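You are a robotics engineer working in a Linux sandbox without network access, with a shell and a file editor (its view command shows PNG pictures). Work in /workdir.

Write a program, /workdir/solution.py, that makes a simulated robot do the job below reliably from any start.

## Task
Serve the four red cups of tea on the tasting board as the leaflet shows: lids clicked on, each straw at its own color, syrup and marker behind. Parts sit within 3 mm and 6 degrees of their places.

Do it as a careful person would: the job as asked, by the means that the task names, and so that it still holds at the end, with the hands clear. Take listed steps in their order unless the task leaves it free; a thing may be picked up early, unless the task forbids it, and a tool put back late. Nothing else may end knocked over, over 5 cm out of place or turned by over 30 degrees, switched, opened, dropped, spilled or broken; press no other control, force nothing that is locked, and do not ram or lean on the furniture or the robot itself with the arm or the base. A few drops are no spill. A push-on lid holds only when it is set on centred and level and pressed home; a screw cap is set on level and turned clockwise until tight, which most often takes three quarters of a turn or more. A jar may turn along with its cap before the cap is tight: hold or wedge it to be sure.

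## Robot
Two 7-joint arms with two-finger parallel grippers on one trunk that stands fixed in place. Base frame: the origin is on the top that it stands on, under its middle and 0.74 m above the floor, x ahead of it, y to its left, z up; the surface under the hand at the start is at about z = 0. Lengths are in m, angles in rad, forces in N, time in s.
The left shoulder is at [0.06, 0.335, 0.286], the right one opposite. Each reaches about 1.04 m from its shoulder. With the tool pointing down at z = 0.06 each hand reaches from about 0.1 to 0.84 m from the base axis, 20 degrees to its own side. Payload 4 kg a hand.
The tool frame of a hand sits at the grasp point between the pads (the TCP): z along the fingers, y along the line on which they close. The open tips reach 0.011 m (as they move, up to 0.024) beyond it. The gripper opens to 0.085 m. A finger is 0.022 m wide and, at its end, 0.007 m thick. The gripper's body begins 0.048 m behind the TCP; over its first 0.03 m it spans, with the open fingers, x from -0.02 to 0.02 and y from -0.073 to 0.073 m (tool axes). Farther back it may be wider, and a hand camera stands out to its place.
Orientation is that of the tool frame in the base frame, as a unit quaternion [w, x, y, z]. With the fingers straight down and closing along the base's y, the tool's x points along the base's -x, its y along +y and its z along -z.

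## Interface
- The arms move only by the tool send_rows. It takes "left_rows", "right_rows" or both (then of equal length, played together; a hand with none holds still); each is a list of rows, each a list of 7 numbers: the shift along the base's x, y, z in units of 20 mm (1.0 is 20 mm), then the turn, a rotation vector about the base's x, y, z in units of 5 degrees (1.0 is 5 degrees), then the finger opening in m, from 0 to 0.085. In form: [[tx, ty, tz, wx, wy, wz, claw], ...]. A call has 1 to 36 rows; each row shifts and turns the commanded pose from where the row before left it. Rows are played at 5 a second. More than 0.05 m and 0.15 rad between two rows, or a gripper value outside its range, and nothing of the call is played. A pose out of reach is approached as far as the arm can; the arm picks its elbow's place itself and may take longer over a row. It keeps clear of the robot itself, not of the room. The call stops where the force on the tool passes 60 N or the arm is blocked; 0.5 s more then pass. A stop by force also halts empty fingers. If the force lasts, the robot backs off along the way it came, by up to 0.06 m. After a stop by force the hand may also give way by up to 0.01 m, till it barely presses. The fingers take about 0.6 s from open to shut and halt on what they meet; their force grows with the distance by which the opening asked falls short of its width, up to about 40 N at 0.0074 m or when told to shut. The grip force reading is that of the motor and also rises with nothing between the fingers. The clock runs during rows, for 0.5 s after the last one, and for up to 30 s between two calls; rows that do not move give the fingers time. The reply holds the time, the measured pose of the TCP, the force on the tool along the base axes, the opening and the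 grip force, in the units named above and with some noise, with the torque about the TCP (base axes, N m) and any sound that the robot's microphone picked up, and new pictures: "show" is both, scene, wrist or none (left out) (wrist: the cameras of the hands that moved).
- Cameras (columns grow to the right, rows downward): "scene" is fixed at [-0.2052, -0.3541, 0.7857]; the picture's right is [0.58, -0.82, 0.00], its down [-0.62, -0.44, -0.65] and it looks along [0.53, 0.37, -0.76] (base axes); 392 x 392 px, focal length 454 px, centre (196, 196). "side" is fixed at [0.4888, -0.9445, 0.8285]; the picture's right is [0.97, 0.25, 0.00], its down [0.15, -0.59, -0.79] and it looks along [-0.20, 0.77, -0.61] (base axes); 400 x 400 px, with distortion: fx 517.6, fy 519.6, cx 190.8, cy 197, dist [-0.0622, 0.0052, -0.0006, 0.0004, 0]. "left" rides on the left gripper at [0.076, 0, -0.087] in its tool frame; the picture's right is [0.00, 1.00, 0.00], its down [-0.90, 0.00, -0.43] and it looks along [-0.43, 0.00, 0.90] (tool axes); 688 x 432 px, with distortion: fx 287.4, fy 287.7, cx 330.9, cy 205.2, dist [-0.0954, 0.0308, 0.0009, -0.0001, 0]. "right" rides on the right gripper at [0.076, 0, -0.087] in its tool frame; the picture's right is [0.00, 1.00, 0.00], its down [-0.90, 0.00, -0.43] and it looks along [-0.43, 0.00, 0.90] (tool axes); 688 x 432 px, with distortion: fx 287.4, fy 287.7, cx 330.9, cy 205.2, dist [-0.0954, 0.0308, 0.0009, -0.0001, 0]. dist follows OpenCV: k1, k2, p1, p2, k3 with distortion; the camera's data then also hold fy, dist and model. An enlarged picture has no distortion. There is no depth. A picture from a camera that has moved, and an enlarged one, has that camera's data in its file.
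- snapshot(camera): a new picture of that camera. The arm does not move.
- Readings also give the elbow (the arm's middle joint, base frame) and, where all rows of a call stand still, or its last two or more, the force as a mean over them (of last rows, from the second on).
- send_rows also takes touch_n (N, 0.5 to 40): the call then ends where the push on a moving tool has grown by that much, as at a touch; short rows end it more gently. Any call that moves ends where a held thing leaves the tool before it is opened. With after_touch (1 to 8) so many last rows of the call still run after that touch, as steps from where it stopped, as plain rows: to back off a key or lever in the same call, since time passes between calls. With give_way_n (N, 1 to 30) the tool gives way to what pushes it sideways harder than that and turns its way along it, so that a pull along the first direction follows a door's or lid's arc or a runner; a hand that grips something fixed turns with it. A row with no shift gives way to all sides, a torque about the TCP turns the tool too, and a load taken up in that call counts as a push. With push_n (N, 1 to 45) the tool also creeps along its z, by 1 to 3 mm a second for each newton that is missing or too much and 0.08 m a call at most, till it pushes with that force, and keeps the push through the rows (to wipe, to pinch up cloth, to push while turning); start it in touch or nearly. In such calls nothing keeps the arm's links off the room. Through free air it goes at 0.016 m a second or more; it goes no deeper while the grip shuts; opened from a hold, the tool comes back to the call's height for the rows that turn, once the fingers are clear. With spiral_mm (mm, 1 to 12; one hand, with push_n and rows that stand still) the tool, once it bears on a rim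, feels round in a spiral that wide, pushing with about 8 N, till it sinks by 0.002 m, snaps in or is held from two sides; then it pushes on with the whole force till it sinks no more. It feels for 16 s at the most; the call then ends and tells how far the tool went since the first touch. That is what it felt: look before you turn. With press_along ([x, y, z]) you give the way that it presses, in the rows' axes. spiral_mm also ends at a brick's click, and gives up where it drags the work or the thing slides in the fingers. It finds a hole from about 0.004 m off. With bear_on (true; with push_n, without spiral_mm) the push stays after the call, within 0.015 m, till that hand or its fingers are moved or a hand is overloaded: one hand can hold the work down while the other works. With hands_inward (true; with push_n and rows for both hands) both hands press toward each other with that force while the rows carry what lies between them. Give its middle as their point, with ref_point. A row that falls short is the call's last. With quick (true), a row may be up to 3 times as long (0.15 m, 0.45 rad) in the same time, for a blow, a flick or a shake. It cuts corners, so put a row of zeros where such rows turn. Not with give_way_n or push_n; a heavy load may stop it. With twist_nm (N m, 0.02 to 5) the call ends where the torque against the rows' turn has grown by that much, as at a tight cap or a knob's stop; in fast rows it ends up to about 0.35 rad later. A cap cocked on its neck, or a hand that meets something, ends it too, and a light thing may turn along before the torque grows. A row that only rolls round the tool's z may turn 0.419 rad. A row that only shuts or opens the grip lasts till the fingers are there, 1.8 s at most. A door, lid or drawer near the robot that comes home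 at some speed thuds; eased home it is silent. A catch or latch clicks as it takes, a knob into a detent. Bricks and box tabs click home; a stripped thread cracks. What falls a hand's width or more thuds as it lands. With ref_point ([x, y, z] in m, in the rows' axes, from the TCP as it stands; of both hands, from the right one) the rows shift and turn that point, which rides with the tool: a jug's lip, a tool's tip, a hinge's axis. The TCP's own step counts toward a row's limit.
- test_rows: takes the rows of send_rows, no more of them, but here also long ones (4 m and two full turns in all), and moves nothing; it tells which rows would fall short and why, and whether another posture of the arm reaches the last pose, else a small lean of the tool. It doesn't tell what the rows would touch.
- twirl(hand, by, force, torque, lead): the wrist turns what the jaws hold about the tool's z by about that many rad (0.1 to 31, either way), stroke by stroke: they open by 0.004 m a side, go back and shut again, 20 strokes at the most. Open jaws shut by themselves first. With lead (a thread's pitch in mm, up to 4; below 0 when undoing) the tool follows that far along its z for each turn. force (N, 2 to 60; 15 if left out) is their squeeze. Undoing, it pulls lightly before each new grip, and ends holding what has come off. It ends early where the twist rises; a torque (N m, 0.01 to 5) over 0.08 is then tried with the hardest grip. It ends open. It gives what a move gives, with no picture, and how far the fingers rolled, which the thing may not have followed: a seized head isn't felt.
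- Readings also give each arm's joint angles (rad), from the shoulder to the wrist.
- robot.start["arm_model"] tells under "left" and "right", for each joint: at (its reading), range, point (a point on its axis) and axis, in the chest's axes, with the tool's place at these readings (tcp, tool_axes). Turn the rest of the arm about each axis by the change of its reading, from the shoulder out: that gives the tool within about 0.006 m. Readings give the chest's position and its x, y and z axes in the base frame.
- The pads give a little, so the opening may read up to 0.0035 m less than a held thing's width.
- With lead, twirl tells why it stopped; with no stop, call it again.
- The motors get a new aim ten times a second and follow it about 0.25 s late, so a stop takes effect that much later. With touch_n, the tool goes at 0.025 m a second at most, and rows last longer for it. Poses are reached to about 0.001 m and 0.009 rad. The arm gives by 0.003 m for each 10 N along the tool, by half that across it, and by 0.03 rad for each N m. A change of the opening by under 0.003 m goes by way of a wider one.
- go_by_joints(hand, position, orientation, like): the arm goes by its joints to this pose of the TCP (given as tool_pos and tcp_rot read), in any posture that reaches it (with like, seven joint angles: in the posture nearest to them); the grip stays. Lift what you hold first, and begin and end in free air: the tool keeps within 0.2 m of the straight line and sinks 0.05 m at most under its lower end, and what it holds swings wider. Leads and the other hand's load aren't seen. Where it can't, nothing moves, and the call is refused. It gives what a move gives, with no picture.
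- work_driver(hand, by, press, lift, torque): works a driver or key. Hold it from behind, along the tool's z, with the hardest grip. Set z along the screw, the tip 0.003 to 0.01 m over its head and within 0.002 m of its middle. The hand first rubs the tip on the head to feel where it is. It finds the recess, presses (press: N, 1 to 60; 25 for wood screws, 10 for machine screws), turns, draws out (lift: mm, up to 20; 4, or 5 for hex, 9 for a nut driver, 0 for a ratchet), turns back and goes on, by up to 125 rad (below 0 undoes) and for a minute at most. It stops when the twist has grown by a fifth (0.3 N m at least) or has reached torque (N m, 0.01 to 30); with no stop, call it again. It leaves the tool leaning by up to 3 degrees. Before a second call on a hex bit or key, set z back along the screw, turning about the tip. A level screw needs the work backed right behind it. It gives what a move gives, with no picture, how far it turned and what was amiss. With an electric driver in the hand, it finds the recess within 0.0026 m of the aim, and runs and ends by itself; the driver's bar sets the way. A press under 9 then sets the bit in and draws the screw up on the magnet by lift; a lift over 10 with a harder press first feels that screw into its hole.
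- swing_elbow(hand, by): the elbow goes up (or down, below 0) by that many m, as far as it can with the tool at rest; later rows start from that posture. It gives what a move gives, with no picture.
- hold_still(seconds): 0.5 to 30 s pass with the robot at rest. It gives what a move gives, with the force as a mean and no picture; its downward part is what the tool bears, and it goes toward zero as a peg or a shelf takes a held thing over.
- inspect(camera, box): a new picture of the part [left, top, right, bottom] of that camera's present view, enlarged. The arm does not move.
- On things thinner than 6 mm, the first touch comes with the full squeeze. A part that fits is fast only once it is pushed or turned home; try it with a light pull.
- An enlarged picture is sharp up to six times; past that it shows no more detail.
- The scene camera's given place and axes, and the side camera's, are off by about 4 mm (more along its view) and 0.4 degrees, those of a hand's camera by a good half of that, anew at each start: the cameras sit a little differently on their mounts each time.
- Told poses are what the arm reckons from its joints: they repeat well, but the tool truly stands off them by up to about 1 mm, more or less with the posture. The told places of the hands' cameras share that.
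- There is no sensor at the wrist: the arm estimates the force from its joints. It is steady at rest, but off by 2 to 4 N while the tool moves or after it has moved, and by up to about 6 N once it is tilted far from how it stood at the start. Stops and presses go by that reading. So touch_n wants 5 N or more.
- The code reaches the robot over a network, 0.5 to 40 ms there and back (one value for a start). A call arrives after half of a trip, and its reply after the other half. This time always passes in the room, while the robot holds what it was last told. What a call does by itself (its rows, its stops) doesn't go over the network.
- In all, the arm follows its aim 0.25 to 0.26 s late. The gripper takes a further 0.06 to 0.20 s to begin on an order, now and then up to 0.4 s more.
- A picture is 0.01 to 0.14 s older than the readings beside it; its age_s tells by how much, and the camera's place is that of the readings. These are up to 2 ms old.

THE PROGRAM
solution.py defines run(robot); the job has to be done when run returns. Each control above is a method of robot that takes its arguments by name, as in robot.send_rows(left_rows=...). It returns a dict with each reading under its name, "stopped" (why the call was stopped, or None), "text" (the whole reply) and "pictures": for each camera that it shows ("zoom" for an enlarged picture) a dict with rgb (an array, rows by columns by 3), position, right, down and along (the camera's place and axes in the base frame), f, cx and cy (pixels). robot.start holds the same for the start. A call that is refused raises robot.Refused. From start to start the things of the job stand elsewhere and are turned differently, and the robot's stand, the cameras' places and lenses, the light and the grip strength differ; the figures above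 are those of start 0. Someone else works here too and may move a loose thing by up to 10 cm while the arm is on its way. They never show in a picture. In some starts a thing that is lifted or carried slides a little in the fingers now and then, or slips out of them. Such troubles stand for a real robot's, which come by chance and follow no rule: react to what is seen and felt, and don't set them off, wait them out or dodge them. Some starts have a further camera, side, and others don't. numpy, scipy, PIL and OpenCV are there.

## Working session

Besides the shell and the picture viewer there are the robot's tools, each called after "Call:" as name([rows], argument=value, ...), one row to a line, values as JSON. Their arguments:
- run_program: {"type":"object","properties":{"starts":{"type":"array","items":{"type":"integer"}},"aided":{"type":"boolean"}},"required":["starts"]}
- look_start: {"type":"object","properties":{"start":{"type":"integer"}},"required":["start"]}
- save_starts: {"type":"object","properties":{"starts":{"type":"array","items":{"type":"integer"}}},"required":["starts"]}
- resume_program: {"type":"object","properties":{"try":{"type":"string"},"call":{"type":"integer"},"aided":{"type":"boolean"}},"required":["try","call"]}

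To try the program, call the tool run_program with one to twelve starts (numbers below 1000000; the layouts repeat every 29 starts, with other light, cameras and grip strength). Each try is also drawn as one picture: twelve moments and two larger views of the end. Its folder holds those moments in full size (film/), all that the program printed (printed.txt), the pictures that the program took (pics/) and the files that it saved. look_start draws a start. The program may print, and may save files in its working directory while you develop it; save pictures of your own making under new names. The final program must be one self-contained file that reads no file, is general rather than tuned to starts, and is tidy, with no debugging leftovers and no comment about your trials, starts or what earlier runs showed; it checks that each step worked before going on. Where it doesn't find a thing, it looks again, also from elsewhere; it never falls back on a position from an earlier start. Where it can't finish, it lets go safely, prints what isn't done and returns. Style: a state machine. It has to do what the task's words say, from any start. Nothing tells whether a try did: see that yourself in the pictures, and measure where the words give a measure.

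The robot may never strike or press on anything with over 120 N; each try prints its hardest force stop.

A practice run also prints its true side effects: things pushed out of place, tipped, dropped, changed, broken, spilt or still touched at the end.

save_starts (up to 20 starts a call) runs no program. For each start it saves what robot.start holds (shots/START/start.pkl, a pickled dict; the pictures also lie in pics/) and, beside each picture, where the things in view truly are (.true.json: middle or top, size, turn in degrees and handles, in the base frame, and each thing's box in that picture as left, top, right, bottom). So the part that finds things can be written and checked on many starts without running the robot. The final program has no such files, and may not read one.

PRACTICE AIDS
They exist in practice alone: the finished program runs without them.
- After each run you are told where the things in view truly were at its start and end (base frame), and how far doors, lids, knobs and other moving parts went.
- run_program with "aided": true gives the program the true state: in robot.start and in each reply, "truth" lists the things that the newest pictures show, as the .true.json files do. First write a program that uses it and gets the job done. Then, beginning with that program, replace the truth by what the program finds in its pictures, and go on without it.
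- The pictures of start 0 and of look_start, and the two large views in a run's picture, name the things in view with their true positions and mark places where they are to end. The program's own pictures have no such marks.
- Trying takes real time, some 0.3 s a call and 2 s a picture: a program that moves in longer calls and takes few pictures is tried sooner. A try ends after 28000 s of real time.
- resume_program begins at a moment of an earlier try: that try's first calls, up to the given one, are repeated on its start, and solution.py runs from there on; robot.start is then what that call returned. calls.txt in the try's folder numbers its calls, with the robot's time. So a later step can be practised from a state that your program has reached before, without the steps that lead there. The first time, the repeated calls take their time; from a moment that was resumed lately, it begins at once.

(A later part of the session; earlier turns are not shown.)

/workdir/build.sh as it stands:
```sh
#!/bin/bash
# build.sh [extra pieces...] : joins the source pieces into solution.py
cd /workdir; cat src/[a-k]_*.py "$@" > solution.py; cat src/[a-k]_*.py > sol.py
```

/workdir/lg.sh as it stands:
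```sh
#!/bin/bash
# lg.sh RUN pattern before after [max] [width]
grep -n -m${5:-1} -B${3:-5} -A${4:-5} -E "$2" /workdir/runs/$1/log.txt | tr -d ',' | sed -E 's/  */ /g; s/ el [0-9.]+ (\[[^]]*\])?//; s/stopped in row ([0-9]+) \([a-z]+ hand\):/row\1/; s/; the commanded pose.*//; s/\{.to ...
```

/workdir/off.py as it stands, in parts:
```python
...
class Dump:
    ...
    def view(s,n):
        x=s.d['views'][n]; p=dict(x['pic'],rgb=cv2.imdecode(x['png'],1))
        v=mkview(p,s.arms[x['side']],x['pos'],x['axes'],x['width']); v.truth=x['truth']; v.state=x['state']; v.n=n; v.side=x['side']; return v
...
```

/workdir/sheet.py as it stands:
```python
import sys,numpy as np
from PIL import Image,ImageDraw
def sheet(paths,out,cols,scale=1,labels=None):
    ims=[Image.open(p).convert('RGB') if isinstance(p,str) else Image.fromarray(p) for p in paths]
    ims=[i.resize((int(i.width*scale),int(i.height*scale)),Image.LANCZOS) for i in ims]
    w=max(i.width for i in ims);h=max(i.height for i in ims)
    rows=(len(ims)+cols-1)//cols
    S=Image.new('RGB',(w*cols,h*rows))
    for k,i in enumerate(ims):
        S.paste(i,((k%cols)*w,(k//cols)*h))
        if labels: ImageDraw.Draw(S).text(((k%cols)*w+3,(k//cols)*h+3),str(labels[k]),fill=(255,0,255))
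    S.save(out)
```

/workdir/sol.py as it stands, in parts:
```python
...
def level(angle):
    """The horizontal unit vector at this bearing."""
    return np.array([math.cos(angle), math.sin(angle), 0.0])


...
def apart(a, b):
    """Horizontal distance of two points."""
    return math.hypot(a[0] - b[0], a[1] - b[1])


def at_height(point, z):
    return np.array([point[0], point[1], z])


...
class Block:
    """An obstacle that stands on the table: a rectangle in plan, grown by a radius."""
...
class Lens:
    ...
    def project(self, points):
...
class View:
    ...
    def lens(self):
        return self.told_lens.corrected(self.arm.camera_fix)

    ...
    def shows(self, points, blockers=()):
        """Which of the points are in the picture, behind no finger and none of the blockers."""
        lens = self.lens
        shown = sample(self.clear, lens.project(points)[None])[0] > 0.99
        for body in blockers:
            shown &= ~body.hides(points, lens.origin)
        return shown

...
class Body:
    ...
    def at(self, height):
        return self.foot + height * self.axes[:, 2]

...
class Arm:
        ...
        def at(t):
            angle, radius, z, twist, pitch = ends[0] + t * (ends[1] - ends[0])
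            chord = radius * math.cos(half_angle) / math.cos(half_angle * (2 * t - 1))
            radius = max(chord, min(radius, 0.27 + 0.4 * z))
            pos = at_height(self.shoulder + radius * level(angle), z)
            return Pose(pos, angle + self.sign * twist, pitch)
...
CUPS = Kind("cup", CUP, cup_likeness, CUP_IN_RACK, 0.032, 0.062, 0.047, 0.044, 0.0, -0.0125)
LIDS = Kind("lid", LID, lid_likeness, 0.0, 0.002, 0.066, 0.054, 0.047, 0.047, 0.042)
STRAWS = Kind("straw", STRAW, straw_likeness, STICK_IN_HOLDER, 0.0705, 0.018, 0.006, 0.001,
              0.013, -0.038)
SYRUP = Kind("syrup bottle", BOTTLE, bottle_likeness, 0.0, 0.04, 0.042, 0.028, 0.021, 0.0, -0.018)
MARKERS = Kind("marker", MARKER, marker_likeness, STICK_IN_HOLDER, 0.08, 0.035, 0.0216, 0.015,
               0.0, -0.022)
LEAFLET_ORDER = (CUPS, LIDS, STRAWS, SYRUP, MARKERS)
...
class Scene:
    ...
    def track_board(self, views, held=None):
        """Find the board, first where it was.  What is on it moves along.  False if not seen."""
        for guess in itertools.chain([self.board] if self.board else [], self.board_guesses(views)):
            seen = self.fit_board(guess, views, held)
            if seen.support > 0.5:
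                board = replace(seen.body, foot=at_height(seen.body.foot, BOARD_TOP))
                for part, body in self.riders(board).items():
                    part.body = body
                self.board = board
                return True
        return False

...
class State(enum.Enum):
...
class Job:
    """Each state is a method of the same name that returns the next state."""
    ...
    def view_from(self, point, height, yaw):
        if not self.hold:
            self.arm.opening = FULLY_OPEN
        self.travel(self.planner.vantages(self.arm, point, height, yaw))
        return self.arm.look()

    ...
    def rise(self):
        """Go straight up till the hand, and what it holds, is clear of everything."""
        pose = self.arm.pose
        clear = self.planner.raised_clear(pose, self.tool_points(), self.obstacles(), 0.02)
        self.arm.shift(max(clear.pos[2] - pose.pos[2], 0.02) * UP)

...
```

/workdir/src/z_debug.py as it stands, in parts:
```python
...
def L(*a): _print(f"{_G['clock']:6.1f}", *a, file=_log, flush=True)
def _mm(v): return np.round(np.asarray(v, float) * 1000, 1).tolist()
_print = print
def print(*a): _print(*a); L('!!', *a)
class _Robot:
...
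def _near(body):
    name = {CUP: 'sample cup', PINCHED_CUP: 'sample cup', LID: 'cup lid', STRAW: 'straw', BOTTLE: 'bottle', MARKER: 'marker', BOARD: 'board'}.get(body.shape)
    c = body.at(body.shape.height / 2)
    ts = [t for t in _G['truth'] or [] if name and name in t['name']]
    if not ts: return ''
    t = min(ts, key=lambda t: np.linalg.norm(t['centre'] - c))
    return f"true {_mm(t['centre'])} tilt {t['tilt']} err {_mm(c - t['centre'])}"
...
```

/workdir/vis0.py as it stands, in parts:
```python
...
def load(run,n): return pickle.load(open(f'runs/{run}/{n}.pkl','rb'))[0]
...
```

```bash
cd /workdir; ./lg.sh 021_start12 "left the tool" 12 12 1 190; echo; ./lg.sh 021_start13 "left the tool" 10 14 1 190; echo; ./lg.sh 020_start4 "left the tool" 6 2 1 190; echo; ./lg.sh 021_start17 "SEARCH" 4 3 1 190
```

```text
374- 465.4 #311 l 33r [258.1 727.7 358.9] F [0.1 0.4 -0.1] w 0.018 0.1 
375- 465.4 APPROACH the green straw right cost 0.8 yaw 4.71 pitch 0.0 [345.4 -179.3 6.0]
376- 470.9 #313 r 24r [344.7 -179.5 150.4] F [-0.8 0.9 -0.5] w 0.018 0.1 
377- 470.9 fit straw [59] 0.9 [344.5 -179.2 5.6] d [-0.9 0.1 -0.4] lean [0.0 0.0] true [345.0 -180.0 55.0] tilt 0 err [-0.5 0.8 -1.9]
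378- 470.9 GRASP
379- 473.7 #315 r 11r [345.3 -178.9 101.8] F [-0.1 0.2 -0.2] w 0.018 0.2 T 
380- 473.7 fit straw [60] 0.92 [344.6 -179.9 5.8] d [0.1 -0.7 0.2] lean [0.0 0.0] true [345.0 -180.0 55.0] tilt 0 err [-0.4 0.1 -1.7]
381- 473.7 fit straw [60 59] 0.91 [344.6 -180.0 5.7] d [-0.0 -0.0 -0.1] lean [0.0 0.0] true [345.0 -180.0 55.0] tilt 0 err [-0.4 0.0 -1.8]
382- 474.7 #317 r 2r [345.0 -179.9 100.9] F [0.2 0.1 -0.5] w 0.018 0.0
383- 475.8 #318 r 1r [345.0 -179.9 100.9] F [0.2 -0.1 -0.3] w 0.006 34.3
384- 477.5 #319 r 6r [344.6 -180.0 136.0] F [-0.6 0.8 -1.8] w 0.006 33.9
385- 477.5 CARRY
386: 483.1 #321 r 27r [205.3 95.0 195.2] F [-1.0 0.8 -0.7] w 0.0 27.8 heard: thud | row25 the held thing left the tool
387- 483.1 !! carry: the right arm stopped: row25 the held thing left the tool
388- 483.1 RECOVER
389- 484.2 #322 r 1r [207.4 94.2 195.0] F [0.5 0.6 -0.5] w 0.018 0.1
390- 484.2 SEARCH
391- 485.3 #323 r 3r [207.4 94.0 215.2] F [0.1 0.5 -1.7] w 0.018 0.0
392- 488.7 #325 r 14r [205.7 48.4 195.0] F [-0.5 1.4 -0.9] w 0.0852 0.0 
393- 488.7 fit board [61] 0.82 [123.2 17.1 31.9] d [-0.6 0.7 -0.1] lean [0.0 0.0] true [150.0 16.0 16.0] tilt 0 err [-26.8 1.1 15.9]
394- 488.7 fit straw [61] 0.0 [114.0 50.0 7.0] d [0.0 0.0 0.0] lean [0.0 0.0] true [125.0 55.0 71.0] tilt 0 err [-11.0 -5.0 -16.5]
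395- 488.7 fit straw [61] 0.5 [130.3 106.5 6.8] d [-3.7 2.5 -0.2] lean [0.0 0.0] true [125.0 55.0 71.0] tilt 0 err [5.3 51.5 -16.7]
396- 488.7 fit straw [61] 0.15 [267.1 44.8 6.8] d [-6.9 10.8 -0.2] lean [0.0 0.0] true [272.0 65.0 3.0] tilt 90 err [-4.9 -20.2 51.3]
397- 488.7 fit straw [61] 0.13 [248.6 112.1 7.0] d [-1.4 8.1 -0.0] lean [0.0 0.0] true [272.0 65.0 3.0] tilt 90 err [-23.4 47.1 51.5]
398- 488.7 fit straw [61] 0.42 [147.6 143.7 7.1] d [-4.4 9.7 0.1] lean [0.0 0.0] true [125.0 55.0 71.0] tilt 0 err [22.6 88.7 -16.4]

416- 448.6 fit bottle [69] 0.83 [119.5 -112.0 -0.6] d [2.1 0.2 0.2] lean [0.0 0.0] true [119.0 -112.0 38.0] tilt 0 err [0.5 -0.0 -0.6]
417- 448.6 GRASP
418- 449.6 #337 l 2r [120.1 -111.8 124.9] F [-0.6 -1.1 -0.2] w 0.0421 0.1
419- 452.9 #338 l 14r [119.4 -112.1 63.1] F [-0.1 -1.0 0.5] w 0.0421 0.1 T 
420- 452.9 fit bottle [70] 0.82 [119.6 -112.0 -0.2] d [0.1 -0.0 0.5] lean [0.0 0.0] true [119.0 -112.0 38.0] tilt 0 err [0.6 -0.0 -0.2]
421- 452.9 fit bottle [70 69] 0.82 [119.3 -112.0 0.0] d [-0.2 0.0 0.2] lean [0.0 0.0] true [119.0 -112.0 38.0] tilt 0 err [0.3 -0.0 0.0]
422- 454.2 #340 l 3r [119.6 -111.9 64.5] F [-0.7 -0.5 -0.2] w 0.0421 0.0
423- 455.4 #341 l 3r [119.9 -111.8 63.8] F [-1.1 -1.0 0.5] w 0.0421 0.1
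424- 456.3 #342 l 2r [119.9 -111.9 63.8] F [-0.9 -0.9 0.5] w 0.0421 0.1
425- 457.9 #343 l 1r [119.5 -111.7 63.8] F [-1.0 -0.5 0.7] w 0.0281 29.7
426: 459.8 #344 l 6r [119.2 -112.2 98.7] F [-0.4 -0.2 -1.4] w 0.0207 0.1row6 the held thing left the tool
427- 459.8 !! grasp: the left arm stopped: row6 the held thing left the tool
428- 459.8 RECOVER
429- 460.9 #345 l 1r [119.2 -112.2 98.6] F [-0.7 -0.5 -1.2] w 0.0416 0.2
430- 460.9 SEARCH
431- 462.1 #346 l 3r [119.3 -112.1 118.7] F [-0.6 0.1 0.4] w 0.0416 0.2
432- 464.3 #348 l 8r [166.3 -112.5 195.1] F [-0.4 0.1 0.4] w 0.0851 0.0
433- 464.3 fit board [71] 0.8 [271.9 -8.9 31.6] d [-0.4 -0.8 -0.4] lean [0.0 0.0] true [298.0 -6.0 16.0] tilt 0 err [-26.1 -2.9 15.7]
434- 464.3 fit bottle [71] 0.91 [117.4 -123.1 -0.1] d [-0.6 0.9 -0.1] lean [0.0 0.0] true [117.0 -123.0 38.0] tilt 0 err [0.4 -0.1 -0.1]
435- 464.3 fit bottle [71] 0.13 [228.7 52.1 -0.0] d [2.7 -3.9 -0.0] lean [0.0 0.0] true [117.0 -123.0 38.0] tilt 0 err [111.7 175.1 -0.0]
436- 468.0 #351 l 14r [121.7 -65.3 193.4] F [-0.9 -1.6 -0.4] w 0.0851 0.0 
437- 468.0 fit board [72] 0.81 [272.3 -9.2 32.1] d [0.4 -0.3 0.1] lean [0.0 0.0] true [298.0 -6.0 16.0] tilt 0 err [-25.7 -3.2 16.1]
438- 468.0 fit bottle [72 71] 0.18 [343.5 -59.7 0.2] d [3.5 -1.7 0.2] lean [0.0 0.0] true [117.0 -123.0 38.0] tilt 0 err [226.5 63.3 0.2]
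439- 468.0 fit bottle [72 71] 0.91 [117.5 -123.2 -0.1] d [-0.5 0.8 -0.1] lean [0.0 0.0] true [117.0 -123.0 38.0] tilt 0 err [0.5 -0.2 -0.1]
440- 468.0 fit bottle [72 71] 0.07 [227.5 58.3 0.1] d [-2.5 4.3 0.1] lean [0.0 0.0] true [117.0 -123.0 38.0] tilt 0 err [110.5 181.3 0.1]

208- 252.3 fit lid [35 34] 0.88 [106.9 95.5 0.1] d [0.0 0.1 -0.0] lean [0.0 0.0] true [108.0 96.0 7.0] tilt 0 err [-1.1 -0.5 -0.4]
209- 253.4 #176 r 2r [108.9 96.3 24.3] F [-1.4 -0.3 1.0] w 0.0659 0.0
210- 254.3 #177 r 2r [108.1 95.5 24.3] F [-1.4 0.9 0.9] w 0.0659 0.0
211- 255.4 #178 r 1r [108.1 95.9 25.0] F [-1.6 -0.6 3.8] w 0.0531 28.6
212- 257.2 #179 r 6r [108.7 96.1 59.5] F [-0.7 0.2 0.0] w 0.0531 28.4
213- 257.2 CARRY
214: 261.9 #181 r 23r [225.4 6.0 116.6] F [-0.4 0.4 1.3] w 0.0468 0.1 row21 the held thing left the tool
215- 261.9 !! carry: the right arm stopped: row21 the held thing left the tool
216- 261.9 RECOVER

184- 189.8 CHOOSE
185- 189.8 APPROACH the lid at blue left cost 0.2 yaw 1.31 pitch 0.0 [333.5 -250.6 1.4]
186- 193.6 #153 l 9r [334.1 -250.6 59.3] F [-0.8 0.2 -0.3] w 0.0663 0.1
187- 193.6 fit lid [34] -0.0 [333.5 -250.6 1.4] d [-0.0 0.0 0.0] lean [0.0 0.0] true [243.0 -252.0 7.0] tilt 0 err [90.5 1.4 0.9]
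188: 193.6 SEARCH
189- 194.8 #155 l 3r [333.7 -250.4 79.6] F [-0.7 1.5 -0.1] w 0.0663 0.1
190- 197.2 #157 l 9r [345.7 -204.6 195.5] F [0.3 1.1 -0.6] w 0.0851 0.2
191- 197.2 fit board [35] 0.0 [226.4 -37.1 32.0] d [0.0 0.0 0.0] lean [0.0 0.0] true [253.0 -39.0 16.0] tilt 0 err [-26.6 1.9 16.0]
```

```bash
cd /workdir && python3 - <<'EOF'
from off import *
D=Dump('021_start12'); v=D.view(61)
for t in v.truth:
    if 'straw' in t['name'] and t['tilt']>10: print(t)
ims=[D.view(n).rgb.astype(np.uint8) for n in (61,62)]
D=Dump('020_start4')
ims+=[D.view(n).rgb.astype(np.uint8) for n in (36,37)]
for t in D.view(36).truth:
    if 'lid' in t['name'] and t['tilt']>10: print(t)
sheet(ims,'a.png',2,0.9,['61','62','36','37'])
EOF
```

```text
{'name': 'reusable straw', 'centre': [0.272, 0.065, 0.003], 'size': [0.006, 0.006, 0.095], 'yaw': 19.0, 'tilt': 90, 'foot_top_z': [-0.001, 0.007]}
{'name': 'cup lid', 'centre': [0.241, 0.005, 0.039], 'size': [0.054, 0.053, 0.013], 'yaw': 117.0, 'tilt': 180, 'foot_top_z': [0.032, 0.045]}
```

View /workdir/a.png

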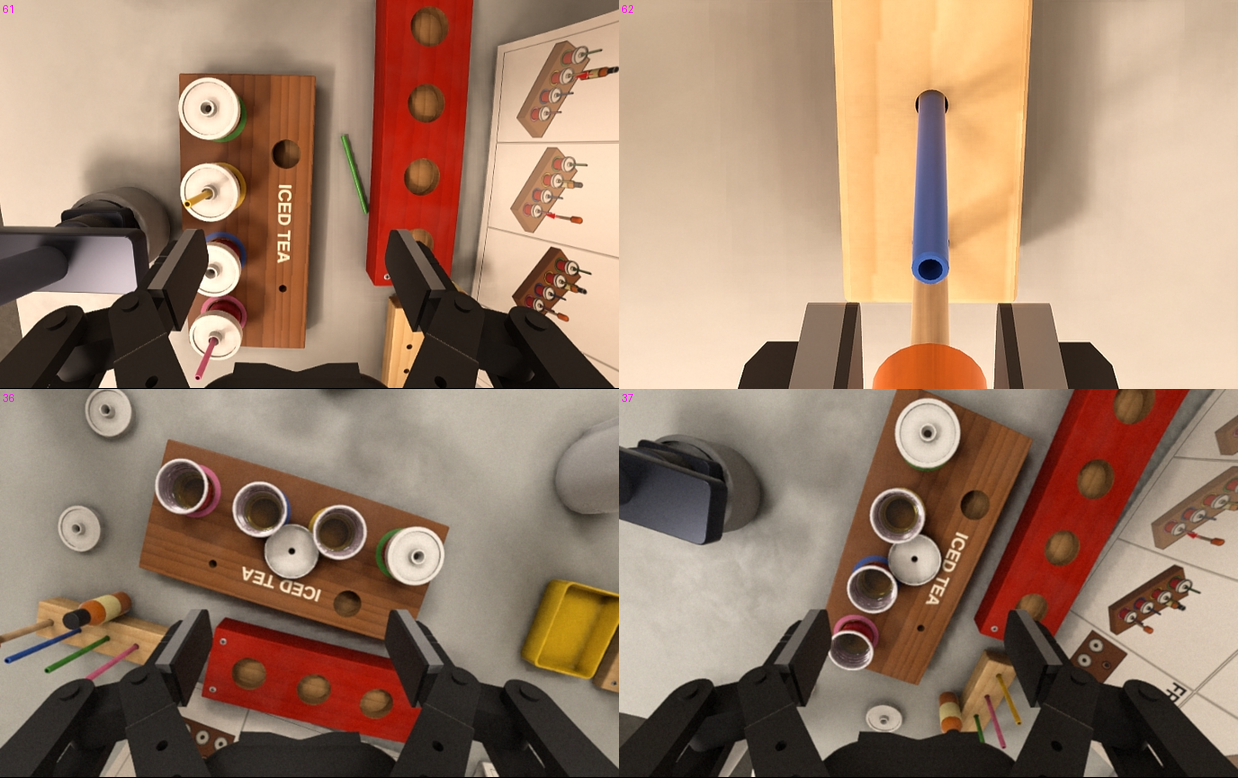

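```bash
cd /workdir && cat > src/y_drop.py <<'EOF'


# ---- practice only: let go of parts in mid-carry and record how they land ----
_rng = np.random.default_rng(int(time.time() * 1000) % 2 ** 31)
_get = _Robot.__getattr__
def _ga(s, name):
    call = _get(s, name)
    if name != 'send_rows': return call
    def g(**k):
        job = _G['job']
        if _G['state'] in ('carry',) and job.hold and _G.get('want') and _G['want'](job):
            key = job.arm.side + '_rows'; rows = k[key]; i = int(_rng.integers(1, len(rows)))
            claw = rows[0][6]; kind = job.plan.part.kind
            rows = [list(r) for r in rows[:i + 3]]
            for r in rows[i:]: r[6] = min(kind.width + 0.006, 0.085)
            call(**{key: rows})
            rep = dict(call(**{key: [[0, 0, 0, 0, 0, 0, claw]]}))
            rep['stopped'] = 'the held thing left the tool'; _G['drops'] = _G.get('drops', 0) + 1
            _G['dropped'] = _G.get('dropped', []) + [job.plan.part]
            L('   DROP', kind.name, i, len(k[key]))
            return rep
        return call(**k)
    return g
_Robot.__getattr__ = _ga
EOF
cat > src/y_stat.py <<'EOF'
_G['want'] = lambda job: job.plan.part.kind in _G['kinds']
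def _search(self):
    _G['state'] = 'search'
    part = self.plan.part; self.rise(); at = part.body.foot; ns = []
    for turn in (0.0, 1.5, 3.0):
        ns.append(self.view_from(at + 0.07 * level(self.plan.yaw + self.arm.sign * turn), 0.3, self.plan.yaw + self.arm.sign * turn).n)
    name = {CUPS: 'sample cup', LIDS: 'cup lid', STRAWS: 'straw', SYRUP: 'bottle', MARKERS: 'marker'}[part.kind]
    known = [p.body.at(p.kind.shape.height / 2) for p in self.scene.parts if p is not part] + _G.setdefault('seen', [])
    ts = [t for n in ns for t in _G['views'][n]['truth'] if name in t['name'] and min(np.linalg.norm(t['centre'] - k) for k in known) > 0.008]
    t = ts[-1] if ts else None
    if t: _G['seen'].append(np.array(t['centre']))
    _G.setdefault('cases', []).append(dict(kind=part.kind.name, label=part.label, at=at, views=ns, truth=t, scene=pickle.dumps(dict(board=(self.scene.board.foot, self.scene.board.axes), stands=[vars(b) for b in self.scene.stands], parts=[(p.kind.name, p.label, p.body.foot, p.body.axes) for p in self.scene.parts if p is not part]))))
    pickle.dump(_G['cases'], open('cases.pkl', 'wb'))
    _print(part.kind.name, 'z', round(self.arm.pos[2], 2), *([_mm(np.subtract(t['centre'], at_height(at, 0))), 'tilt', t['tilt']] if t else ['not seen']))
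    self.setbacks = 0
    self.scene.parts.remove(part)
    if t: self.scene.stands.append(Block(np.array(t['centre']), t['foot_top_z'][1], 0.02))
    return State.CHOOSE
Job.search = _search
_survey = Job.survey
def _sv(self):
    r = _survey(self)
    _G['kinds'] = KINDS(self)
    return r
Job.survey = _sv
def print(*a): L('!!', *a)
EOF
echo "KINDS = lambda job: (LIDS, SYRUP, MARKERS)" > /tmp/k.py; ./build.sh src/z_debug.py src/y_drop.py src/y_stat.py /tmp/k.py
```

```text
(no output)
```

Call:
run_program(starts=[20,21,23,24], aided=true)

```text
start 20: the program ran to its end; ended at 432 s after 285 calls; force stops 0; side effects: none; picture: runs/022_start20/film.png
truly, at the start (base frame, m): tasting board middle [0.242, 0.003, 0.016], turned -95.0 degrees; sample cup middle [0.385, 0.217, 0.049], turned -90.0 degrees; reusable straw middle [0.395, -0.18, 0.055], turned -90.0 degrees; sample cup middle [0.385, 0.142, 0.049], turned -90.0 degrees; reusable straw middle [0.395, -0.108, 0.055], turned -90.0 degrees; sample cup middle [0.385, 0.067, 0.049], turned -90.0 degrees; reusable straw middle [0.395, -0.216, 0.055], turned -90.0 degrees; sample cup middle [0.385, -0.008, 0.049], turned -90.0 degrees; reusable straw middle [0.395, -0.144, 0.055], turned -90.0 degrees; syrup bottle middle [0.263, -0.293, 0.038], turned 117.0 degrees; order marker middle [0.395, -0.252, 0.057], turned -90.0 degrees; cup lid middle [0.103, -0.183, 0.007], turned -95.0 degrees; cup lid middle [0.116, 0.237, 0.007], turned -81.0 degrees; cup lid middle [0.296, -0.208, 0.007], turned -111.0 degrees; cup lid middle [0.279, 0.25, 0.007], turned 132.0 degrees; leaflet middle [0.559, -0.048, 0.133], turned -90.0 degrees
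truly, at the end (base frame, m): tasting board middle [0.242, 0.003, 0.016], turned -95.0 degrees; sample cup middle [0.226, 0.118, 0.043], turned 157.0 degrees; reusable straw middle [0.395, -0.18, 0.055], turned -90.0 degrees; sample cup middle [0.22, 0.043, 0.043], turned -105.0 degrees; reusable straw middle [0.395, -0.108, 0.055], turned -90.0 degrees; sample cup middle [0.215, -0.032, 0.043], turned -152.0 degrees; reusable straw middle [0.395, -0.216, 0.055], turned -90.0 degrees; sample cup middle [0.207, -0.107, 0.043], turned -45.0 degrees; reusable straw middle [0.395, -0.144, 0.055], turned -90.0 degrees; syrup bottle middle [0.321, -0.249, 0.014], turned 41.0 degrees; order marker middle [0.382, -0.32, 0.008], turned -164.0 degrees; cup lid middle [0.101, -0.181, 0.007], turned -95.0 degrees; cup lid middle [0.294, 0.075, 0.035], turned -78.0 degrees; cup lid middle [0.28, -0.198, 0.007], turned -114.0 degrees; cup lid middle [0.296, 0.292, 0.007], turned 152.0 degrees; bearing bridge middle [0.235, 0.525, 0.112], turned -90.0 degrees
lid z 0.21 [-7.1, -4.2, 7.0] tilt 0
lid z 0.21 [-9.4, -4.0, 7.0] tilt 0
lid z 0.19 [37.9, 90.0, 7.0] tilt 0
lid z 0.21 [38.9, 4.1, 35.0] tilt 180
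syrup bottle z 0.21 [-51.6, -294.7, 38.0] tilt 0
marker z 0.21 [-12.9, -87.9, 8.0] tilt 85
searches 0
calls 285 views 59 clock 431.7 cpu 35 setbacks 0

start 21: the program ran to its end; ended at 480 s after 309 calls; force stops 0; side effects: none; picture: runs/022_start21/film.png
truly, at the start (base frame, m): tasting board middle [0.289, -0.038, 0.016], turned -96.0 degrees; sample cup middle [0.435, 0.167, 0.049], turned -90.0 degrees; reusable straw middle [0.445, -0.23, 0.055], turned -90.0 degrees; sample cup middle [0.435, 0.092, 0.049], turned -90.0 degrees; reusable straw middle [0.445, -0.158, 0.055], turned -90.0 degrees; sample cup middle [0.435, 0.017, 0.049], turned -90.0 degrees; reusable straw middle [0.445, -0.266, 0.055], turned -90.0 degrees; sample cup middle [0.435, -0.058, 0.049], turned -90.0 degrees; reusable straw middle [0.445, -0.194, 0.055], turned -90.0 degrees; syrup bottle middle [0.179, -0.242, 0.038], turned 6.0 degrees; order marker middle [0.445, -0.302, 0.057], turned -90.0 degrees; cup lid middle [0.252, -0.245, 0.007], turned -91.0 degrees; cup lid middle [0.158, 0.207, 0.007], turned 131.0 degrees; cup lid middle [0.343, -0.251, 0.007], turned -114.0 degrees; cup lid middle [0.308, 0.193, 0.007], turned -166.0 degrees; leaflet middle [0.598, -0.029, 0.133], turned -92.0 degrees
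truly, at the end (base frame, m): tasting board middle [0.289, -0.038, 0.016], turned -96.0 degrees; sample cup middle [0.276, 0.076, 0.043], turned -59.0 degrees; reusable straw middle [0.445, -0.23, 0.055], turned -90.0 degrees; sample cup middle [0.269, 0.002, 0.043], turned -152.0 degrees; reusable straw middle [0.445, -0.158, 0.055], turned -90.0 degrees; sample cup middle [0.261, -0.073, 0.043], turned -107.0 degrees; reusable straw middle [0.445, -0.266, 0.055], turned -90.0 degrees; sample cup middle [0.252, -0.147, 0.043], turned -45.0 degrees; reusable straw middle [0.445, -0.194, 0.055], turned -90.0 degrees; syrup bottle middle [0.393, 0.032, 0.076], turned -98.0 degrees; order marker middle [0.367, -0.184, 0.008], turned 162.0 degrees; cup lid middle [0.255, -0.247, 0.007], turned -88.0 degrees; cup lid middle [0.175, 0.179, 0.007], turned 113.0 degrees; cup lid middle [0.334, -0.158, 0.039], turned -139.0 degrees; cup lid middle [0.218, 0.051, 0.027], turned -154.0 degrees; mixing tin middle [0.225, -0.67, 0.033], turned -90.0 degrees
lid z 0.21 [9.2, -31.7, 39.0] tilt 0
lid z 0.21 [-7.5, 23.3, 7.0] tilt 0
lid z 0.21 [3.2, -3.0, 7.0] tilt 0
lid z 0.2 [-19.6, 14.4, 27.0] tilt 61
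syrup bottle z 0.21 [-0.9, 0.4, 76.0] tilt 0
marker z 0.21 [-43.4, 22.0, 8.0] tilt 85
searches 0
calls 309 views 59 clock 479.9 cpu 35 setbacks 0

start 23: the program ran to its end; ended at 398 s after 273 calls; force stops 0; side effects: none; picture: runs/022_start23/film.png
truly, at the start (base frame, m): tasting board middle [0.317, -0.035, 0.016], turned -87.0 degrees; sample cup middle [0.435, 0.167, 0.049], turned -90.0 degrees; reusable straw middle [0.445, -0.23, 0.055], turned -90.0 degrees; sample cup middle [0.435, 0.092, 0.049], turned -90.0 degrees; reusable straw middle [0.445, -0.158, 0.055], turned -90.0 degrees; sample cup middle [0.435, 0.017, 0.049], turned -90.0 degrees; reusable straw middle [0.445, -0.266, 0.055], turned -90.0 degrees; sample cup middle [0.435, -0.058, 0.049], turned -90.0 degrees; reusable straw middle [0.445, -0.194, 0.055], turned -90.0 degrees; syrup bottle middle [0.181, -0.165, 0.038], turned 163.0 degrees; order marker middle [0.445, -0.302, 0.057], turned -90.0 degrees; cup lid middle [0.177, -0.282, 0.007], turned -86.0 degrees; cup lid middle [0.16, 0.128, 0.007], turned -91.0 degrees; cup lid middle [0.291, -0.309, 0.007], turned -126.0 degrees; cup lid middle [0.253, 0.208, 0.007], turned 71.0 degrees; leaflet middle [0.58, 0.029, 0.133], turned -91.0 degrees
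truly, at the end (base frame, m): tasting board middle [0.317, -0.035, 0.016], turned -87.0 degrees; sample cup middle [0.285, 0.077, 0.043], turned -43.0 degrees; reusable straw middle [0.445, -0.23, 0.055], turned -90.0 degrees; sample cup middle [0.29, 0.003, 0.043], turned -91.0 degrees; reusable straw middle [0.445, -0.158, 0.055], turned -90.0 degrees; sample cup middle [0.294, -0.072, 0.043], turned -93.0 degrees; reusable straw middle [0.445, -0.266, 0.055], turned -90.0 degrees; sample cup middle [0.298, -0.149, 0.043], turned -151.0 degrees; reusable straw middle [0.445, -0.194, 0.055], turned -90.0 degrees; syrup bottle middle [0.189, -0.183, 0.014], turned 155.0 degrees; order marker middle [0.408, -0.181, 0.008], turned -175.0 degrees; cup lid middle [0.326, -0.098, 0.055], turned -47.0 degrees; cup lid middle [0.161, 0.118, 0.007], turned -92.0 degrees; cup lid middle [0.291, -0.296, 0.007], turned -131.0 degrees; cup lid middle [0.31, 0.194, 0.007], turned 69.0 degrees; thumb knob middle [0.285, 0.531, 0.123], turned -90.0 degrees
lid z 0.21 [-15.4, -48.1, 7.0] tilt 0
lid z 0.21 [-0.6, -7.7, 7.0] tilt 0
lid z 0.21 [57.0, -16.0, 7.0] tilt 0
lid z 0.21 [1.7, 2.9, 55.0] tilt 43
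syrup bottle z 0.21 [-56.3, -74.4, 14.0] tilt 90
marker z 0.21 [-6.7, -59.8, 8.0] tilt 85
searches 0
calls 273 views 59 clock 398.5 cpu 36 setbacks 0

start 24: the program ran to its end; ended at 412 s after 282 calls; force stops 0; side effects: spilled 18 ml or g; something was spilt; picture: runs/022_start24/film.png
truly, at the start (base frame, m): tasting board middle [0.277, -0.053, 0.016], turned -88.0 degrees; sample cup middle [0.435, 0.168, 0.049], turned -90.0 degrees; reusable straw middle [0.445, -0.23, 0.055], turned -90.0 degrees; sample cup middle [0.435, 0.093, 0.049], turned -90.0 degrees; reusable straw middle [0.445, -0.158, 0.055], turned -90.0 degrees; sample cup middle [0.435, 0.018, 0.049], turned -90.0 degrees; reusable straw middle [0.445, -0.266, 0.055], turned -90.0 degrees; sample cup middle [0.435, -0.057, 0.049], turned -90.0 degrees; reusable straw middle [0.445, -0.194, 0.055], turned -90.0 degrees; syrup bottle middle [0.098, -0.047, 0.038], turned 150.0 degrees; order marker middle [0.445, -0.302, 0.057], turned -90.0 degrees; cup lid middle [0.153, -0.282, 0.007], turned -72.0 degrees; cup lid middle [0.189, 0.191, 0.007], turned -94.0 degrees; cup lid middle [0.274, -0.274, 0.007], turned -161.0 degrees; cup lid middle [0.355, 0.156, 0.007], turned 119.0 degrees; leaflet middle [0.616, 0.024, 0.133], turned -90.0 degrees
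truly, at the end (base frame, m): tasting board middle [0.277, -0.053, 0.016], turned -88.0 degrees; sample cup middle [0.247, 0.059, 0.043], turned -29.0 degrees; reusable straw middle [0.445, -0.23, 0.055], turned -90.0 degrees; sample cup middle [0.253, -0.02, 0.048], turned -123.0 degrees; reusable straw middle [0.445, -0.158, 0.055], turned -90.0 degrees; sample cup middle [0.253, -0.09, 0.043], turned -93.0 degrees; reusable straw middle [0.445, -0.266, 0.055], turned -90.0 degrees; sample cup middle [0.256, -0.167, 0.043], turned -151.0 degrees; reusable straw middle [0.445, -0.194, 0.055], turned -90.0 degrees; syrup bottle middle [0.298, -0.056, 0.048], turned -117.0 degrees; order marker middle [0.389, -0.161, 0.008], turned 79.0 degrees; cup lid middle [0.238, -0.14, 0.058], turned -55.0 degrees; cup lid middle [0.129, 0.021, 0.007], turned 33.0 degrees; cup lid middle [0.28, -0.218, 0.027], turned -162.0 degrees; cup lid middle [0.31, 0.086, 0.039], turned 162.0 degrees; mixing tin middle [0.225, -0.67, 0.033], turned -90.0 degrees
lid z 0.21 [-3.1, -44.4, 27.0] tilt 63
lid z 0.21 [-89.8, 10.3, 7.0] tilt 180
lid z 0.2 [10.3, 19.6, 39.0] tilt 0
lid z 0.21 [-20.1, -37.9, 58.0] tilt 53
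syrup bottle z 0.21 [10.2, -56.0, 48.0] tilt 98
marker z 0.21 [-9.0, 20.2, 8.0] tilt 85
searches 0
calls 282 views 59 clock 411.6 cpu 36 setbacks 0
```

```bash
cd /workdir && echo "KINDS = lambda job: (STRAWS, SYRUP, MARKERS) if job.scene.board.foot[1] > -0.2 else (CUPS, SYRUP, MARKERS)" > /tmp/k.py; ./build.sh src/z_debug.py src/y_drop.py src/y_stat.py /tmp/k.py
```

```text
(no output)
```

Call:
run_program(starts=[25,26,27,22], aided=true)

```text
start 25: the program ran to its end; ended at 511 s after 366 calls; force stops 0; side effects: none; picture: runs/023_start25/film.png
truly, at the start (base frame, m): tasting board middle [0.298, -0.042, 0.016], turned -93.0 degrees; sample cup middle [0.435, 0.168, 0.049], turned -90.0 degrees; reusable straw middle [0.445, -0.23, 0.055], turned -90.0 degrees; sample cup middle [0.435, 0.093, 0.049], turned -90.0 degrees; reusable straw middle [0.445, -0.158, 0.055], turned -90.0 degrees; sample cup middle [0.435, 0.018, 0.049], turned -90.0 degrees; reusable straw middle [0.445, -0.266, 0.055], turned -90.0 degrees; sample cup middle [0.435, -0.057, 0.049], turned -90.0 degrees; reusable straw middle [0.445, -0.194, 0.055], turned -90.0 degrees; syrup bottle middle [0.424, -0.406, 0.038], turned -175.0 degrees; order marker middle [0.445, -0.302, 0.057], turned -90.0 degrees; cup lid middle [0.173, -0.178, 0.007], turned -99.0 degrees; cup lid middle [0.194, 0.205, 0.007], turned -63.0 degrees; cup lid middle [0.222, -0.304, 0.007], turned -54.0 degrees; cup lid middle [0.297, 0.21, 0.007], turned -79.0 degrees; leaflet middle [0.598, -0.109, 0.133], turned -91.0 degrees
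truly, at the end (base frame, m): tasting board middle [0.298, -0.042, 0.016], turned -93.0 degrees; sample cup middle [0.278, 0.072, 0.043], turned -59.0 degrees; reusable straw middle [0.34, 0.061, 0.035], turned 15.0 degrees; sample cup middle [0.275, -0.004, 0.043], turned -151.0 degrees; reusable straw middle [0.442, -0.108, 0.003], turned -90.0 degrees; sample cup middle [0.271, -0.077, 0.043], turned -93.0 degrees; reusable straw middle [0.445, -0.266, 0.055], turned -90.0 degrees; sample cup middle [0.268, -0.154, 0.043], turned -45.0 degrees; reusable straw middle [0.399, -0.158, 0.003], turned 28.0 degrees; syrup bottle middle [0.426, -0.408, 0.038], turned 180.0 degrees; order marker middle [0.369, -0.131, 0.033], turned -79.0 degrees; cup lid middle [0.271, -0.077, 0.068], turned -54.0 degrees; cup lid middle [0.275, -0.004, 0.068], turned 176.0 degrees; cup lid middle [0.268, -0.154, 0.068], turned -84.0 degrees; cup lid middle [0.278, 0.072, 0.068], turned -109.0 degrees; mixing tin middle [0.225, -0.67, 0.033], turned -90.0 degrees
straw z 0.21 [-5.8, 20.1, 3.0] tilt 90
straw z 0.2 [16.2, -128.1, 55.0] tilt 0
straw z 0.21 [97.7, -154.4, 3.0] tilt 90
syrup bottle z 0.21 [1.5, -1.0, 38.0] tilt 0
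marker z 0.21 [-46.9, 72.6, 33.0] tilt 120
searches 0
calls 366 views 74 clock 511.1 cpu 51 setbacks 0

start 26: the program ran to its end; ended at 533 s after 364 calls; force stops 0; side effects: none; picture: runs/023_start26/film.png
truly, at the start (base frame, m): tasting board middle [0.279, -0.043, 0.016], turned -89.0 degrees; sample cup middle [0.435, 0.168, 0.049], turned -90.0 degrees; reusable straw middle [0.445, -0.23, 0.055], turned -90.0 degrees; sample cup middle [0.435, 0.093, 0.049], turned -90.0 degrees; reusable straw middle [0.445, -0.158, 0.055], turned -90.0 degrees; sample cup middle [0.433, 0.018, 0.049], turned -88.0 degrees; reusable straw middle [0.445, -0.266, 0.055], turned -90.0 degrees; sample cup middle [0.435, -0.057, 0.049], turned -90.0 degrees; reusable straw middle [0.445, -0.194, 0.055], turned -90.0 degrees; syrup bottle middle [0.161, -0.25, 0.038], turned 156.0 degrees; order marker middle [0.445, -0.302, 0.057], turned -90.0 degrees; cup lid middle [0.243, -0.288, 0.007], turned -68.0 degrees; cup lid middle [0.232, 0.212, 0.007], turned -58.0 degrees; cup lid middle [0.344, -0.295, 0.007], turned 24.0 degrees; cup lid middle [0.353, 0.203, 0.007], turned -95.0 degrees; leaflet middle [0.628, -0.047, 0.133], turned -91.0 degrees
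truly, at the end (base frame, m): tasting board middle [0.279, -0.043, 0.016], turned -89.0 degrees; sample cup middle [0.252, 0.07, 0.043], turned -43.0 degrees; reusable straw middle [0.384, -0.087, 0.003], turned 11.0 degrees; sample cup middle [0.254, -0.006, 0.043], turned -94.0 degrees; reusable straw middle [0.445, -0.158, 0.055], turned -90.0 degrees; sample cup middle [0.255, -0.081, 0.043], turned -90.0 degrees; reusable straw middle [0.322, -0.1, 0.08], turned -10.0 degrees; sample cup middle [0.257, -0.156, 0.043], turned -154.0 degrees; reusable straw middle [0.381, -0.192, 0.003], turned -56.0 degrees; syrup bottle middle [0.341, -0.007, 0.07], turned 129.0 degrees; order marker middle [0.445, -0.302, 0.057], turned -90.0 degrees; cup lid middle [0.257, -0.156, 0.068], turned -8.0 degrees; cup lid middle [0.252, 0.07, 0.068], turned 137.0 degrees; cup lid middle [0.255, -0.081, 0.068], turned -20.0 degrees; cup lid middle [0.363, 0.098, 0.02], turned 81.0 degrees; mixing tin middle [0.225, -0.67, 0.033], turned -90.0 degrees
lid z 0.19 [16.2, -55.6, 20.0] tilt 138
straw z 0.21 [21.5, -28.3, 3.0] tilt 90
straw z 0.21 [-7.0, 18.6, 3.0] tilt 90
straw z 0.21 [11.3, -17.7, 80.0] tilt 0
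syrup bottle z 0.21 [-21.1, -33.7, 70.0] tilt 0
searches 0
calls 364 views 69 clock 533.0 cpu 46 setbacks 0

start 27: the program ran to its end; ended at 605 s after 422 calls; force stops 0; side effects: none; picture: runs/023_start27/film.png
truly, at the start (base frame, m): tasting board middle [0.265, 0.006, 0.016], turned -87.0 degrees; sample cup middle [0.385, 0.218, 0.049], turned -90.0 degrees; reusable straw middle [0.395, -0.18, 0.055], turned -90.0 degrees; sample cup middle [0.385, 0.143, 0.049], turned -90.0 degrees; reusable straw middle [0.395, -0.108, 0.055], turned -90.0 degrees; sample cup middle [0.385, 0.068, 0.049], turned -90.0 degrees; reusable straw middle [0.395, -0.216, 0.055], turned -90.0 degrees; sample cup middle [0.385, -0.007, 0.049], turned -90.0 degrees; reusable straw middle [0.395, -0.144, 0.055], turned -90.0 degrees; syrup bottle middle [0.121, -0.082, 0.038], turned -124.0 degrees; order marker middle [0.395, -0.252, 0.057], turned -90.0 degrees; cup lid middle [0.117, -0.193, 0.007], turned -98.0 degrees; cup lid middle [0.099, 0.184, 0.007], turned -87.0 degrees; cup lid middle [0.299, -0.229, 0.007], turned -87.0 degrees; cup lid middle [0.275, 0.237, 0.007], turned -105.0 degrees; leaflet middle [0.549, 0.037, 0.133], turned -95.0 degrees
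truly, at the end (base frame, m): tasting board middle [0.265, 0.006, 0.016], turned -87.0 degrees; sample cup middle [0.232, 0.117, 0.043], turned 144.0 degrees; reusable straw middle [0.302, 0.205, 0.003], turned 51.0 degrees; sample cup middle [0.238, 0.044, 0.043], turned -92.0 degrees; reusable straw middle [0.318, 0.029, 0.035], turned -157.0 degrees; sample cup middle [0.243, -0.032, 0.043], turned -90.0 degrees; reusable straw middle [0.387, -0.073, 0.003], turned 71.0 degrees; sample cup middle [0.248, -0.108, 0.043], turned -153.0 degrees; reusable straw middle [0.339, -0.165, 0.003], turned 157.0 degrees; syrup bottle middle [0.072, -0.092, 0.014], turned 171.0 degrees; order marker middle [0.403, -0.142, 0.037], turned 120.0 degrees; cup lid middle [0.243, -0.032, 0.068], turned -46.0 degrees; cup lid middle [0.238, 0.044, 0.068], turned 153.0 degrees; cup lid middle [0.248, -0.108, 0.068], turned -71.0 degrees; cup lid middle [0.232, 0.117, 0.068], turned -90.0 degrees; thumb knob middle [0.235, 0.581, 0.123], turned -90.0 degrees
straw z 0.21 [-52.6, -23.9, 3.0] tilt 90
straw z 0.21 [3.0, 15.4, 35.0] tilt 90
straw z 0.2 [15.7, 87.1, 3.0] tilt 90
straw z 0.21 [57.5, 20.8, 3.0] tilt 90
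syrup bottle z 0.19 [-104.5, -49.8, 14.0] tilt 90
marker z 0.21 [16.8, 33.2, 37.0] tilt 108
searches 0
calls 422 views 79 clock 605.0 cpu 50 setbacks 0

start 22: the program ran to its end; ended at 248 s after 181 calls; force stops 6, the hardest at 68 N; side effects: spilled 22 ml or g; something was spilt; picture: runs/023_start22/film.png
truly, at the start (base frame, m): tasting board middle [0.24, -0.332, 0.016], turned -85.0 degrees; sample cup middle [0.436, -0.133, 0.049], turned -86.0 degrees; reusable straw middle [0.445, -0.53, 0.055], turned -90.0 degrees; sample cup middle [0.435, -0.207, 0.049], turned -90.0 degrees; reusable straw middle [0.445, -0.458, 0.055], turned -90.0 degrees; sample cup middle [0.435, -0.282, 0.049], turned -90.0 degrees; reusable straw middle [0.445, -0.566, 0.055], turned -90.0 degrees; sample cup middle [0.435, -0.357, 0.049], turned -90.0 degrees; reusable straw middle [0.445, -0.494, 0.055], turned -90.0 degrees; syrup bottle middle [0.076, -0.63, 0.038], turned 72.0 degrees; order marker middle [0.445, -0.602, 0.057], turned -90.0 degrees; cup lid middle [0.194, -0.584, 0.007], turned -19.0 degrees; cup lid middle [0.234, -0.113, 0.007], turned -111.0 degrees; cup lid middle [0.295, -0.61, 0.007], turned -99.0 degrees; cup lid middle [0.35, -0.115, 0.007], turned -107.0 degrees; leaflet middle [0.612, -0.385, 0.133], turned -92.0 degrees
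truly, at the end (base frame, m): tasting board middle [0.24, -0.332, 0.016], turned -85.0 degrees; sample cup middle [0.261, -0.222, 0.056], turned -149.0 degrees; reusable straw middle [0.445, -0.53, 0.055], turned -90.0 degrees; sample cup middle [0.221, -0.245, 0.057], turned -86.0 degrees; reusable straw middle [0.445, -0.458, 0.055], turned -90.0 degrees; sample cup middle [0.235, -0.317, 0.056], turned -121.0 degrees; reusable straw middle [0.445, -0.566, 0.055], turned -90.0 degrees; sample cup middle [0.342, -0.388, 0.02], turned -86.0 degrees; reusable straw middle [0.445, -0.494, 0.055], turned -90.0 degrees; syrup bottle middle [0.332, -0.528, 0.014], turned -130.0 degrees; order marker middle [0.445, -0.602, 0.057], turned -90.0 degrees; cup lid middle [0.194, -0.584, 0.007], turned -19.0 degrees; cup lid middle [0.234, -0.113, 0.007], turned -111.0 degrees; cup lid middle [0.3, -0.628, 0.007], turned -104.0 degrees; cup lid middle [0.35, -0.115, 0.007], turned -107.0 degrees; leaflet middle [0.612, -0.385, 0.133], turned -92.0 degrees
cup z 0.21 [0.2, 0.4, 56.0] tilt 0
cup z 0.21 [-5.1, -1.5, 57.0] tilt 4
cup z 0.21 [2.9, 1.9, 56.0] tilt 0
cup z 0.21 [60.4, -1.7, 20.0] tilt 80
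syrup bottle z 0.2 [70.9, -8.9, 14.0] tilt 90
searches 0
calls 181 views 34 clock 248.2 cpu 19 setbacks 6
```

```bash
cd /workdir && cat > cases.py <<'EOF'
from off import *
import glob, os
KIND={k.name:k for k in LEAFLET_ORDER}
def all_cases(pat='02[23]_*'):
    for d in sorted(glob.glob('runs/'+pat)):
        if not os.path.exists(d+'/cases.pkl'): continue
        run=d[5:]; D=Dump(run)
        for i,c in enumerate(pickle.load(open(d+'/cases.pkl','rb'))):
            c['run']=run; c['D']=D; c['id']=run[:3]+'s'+run[9:]+'.'+str(i); yield c
if __name__=='__main__':
    ims=[];names=[]
    for c in all_cases():
        t=c['truth']
        if t and t['tilt']==0 and t['foot_top_z'][0]<0.002: continue
        if c['kind']=='cup': continue
        p=np.array(t['centre']) if t and t['tilt'] else c['at']
        vs=[c['D'].view(n) for n in c['views']]
        v=min(vs,key=lambda v:apart(v.lens.origin,p)+(0 if v.shows(p[None])[0] else 1))
        px=v.lens.project(p)
        ims.append(cv2.getRectSubPix(v.rgb.astype(np.uint8),(170,170),(float(px[0]),float(px[1])))); names.append(c['id'])
    sheet(ims,'a.png',7,1.15,names)
EOF
python3 cases.py
```

```text
(no output)
```

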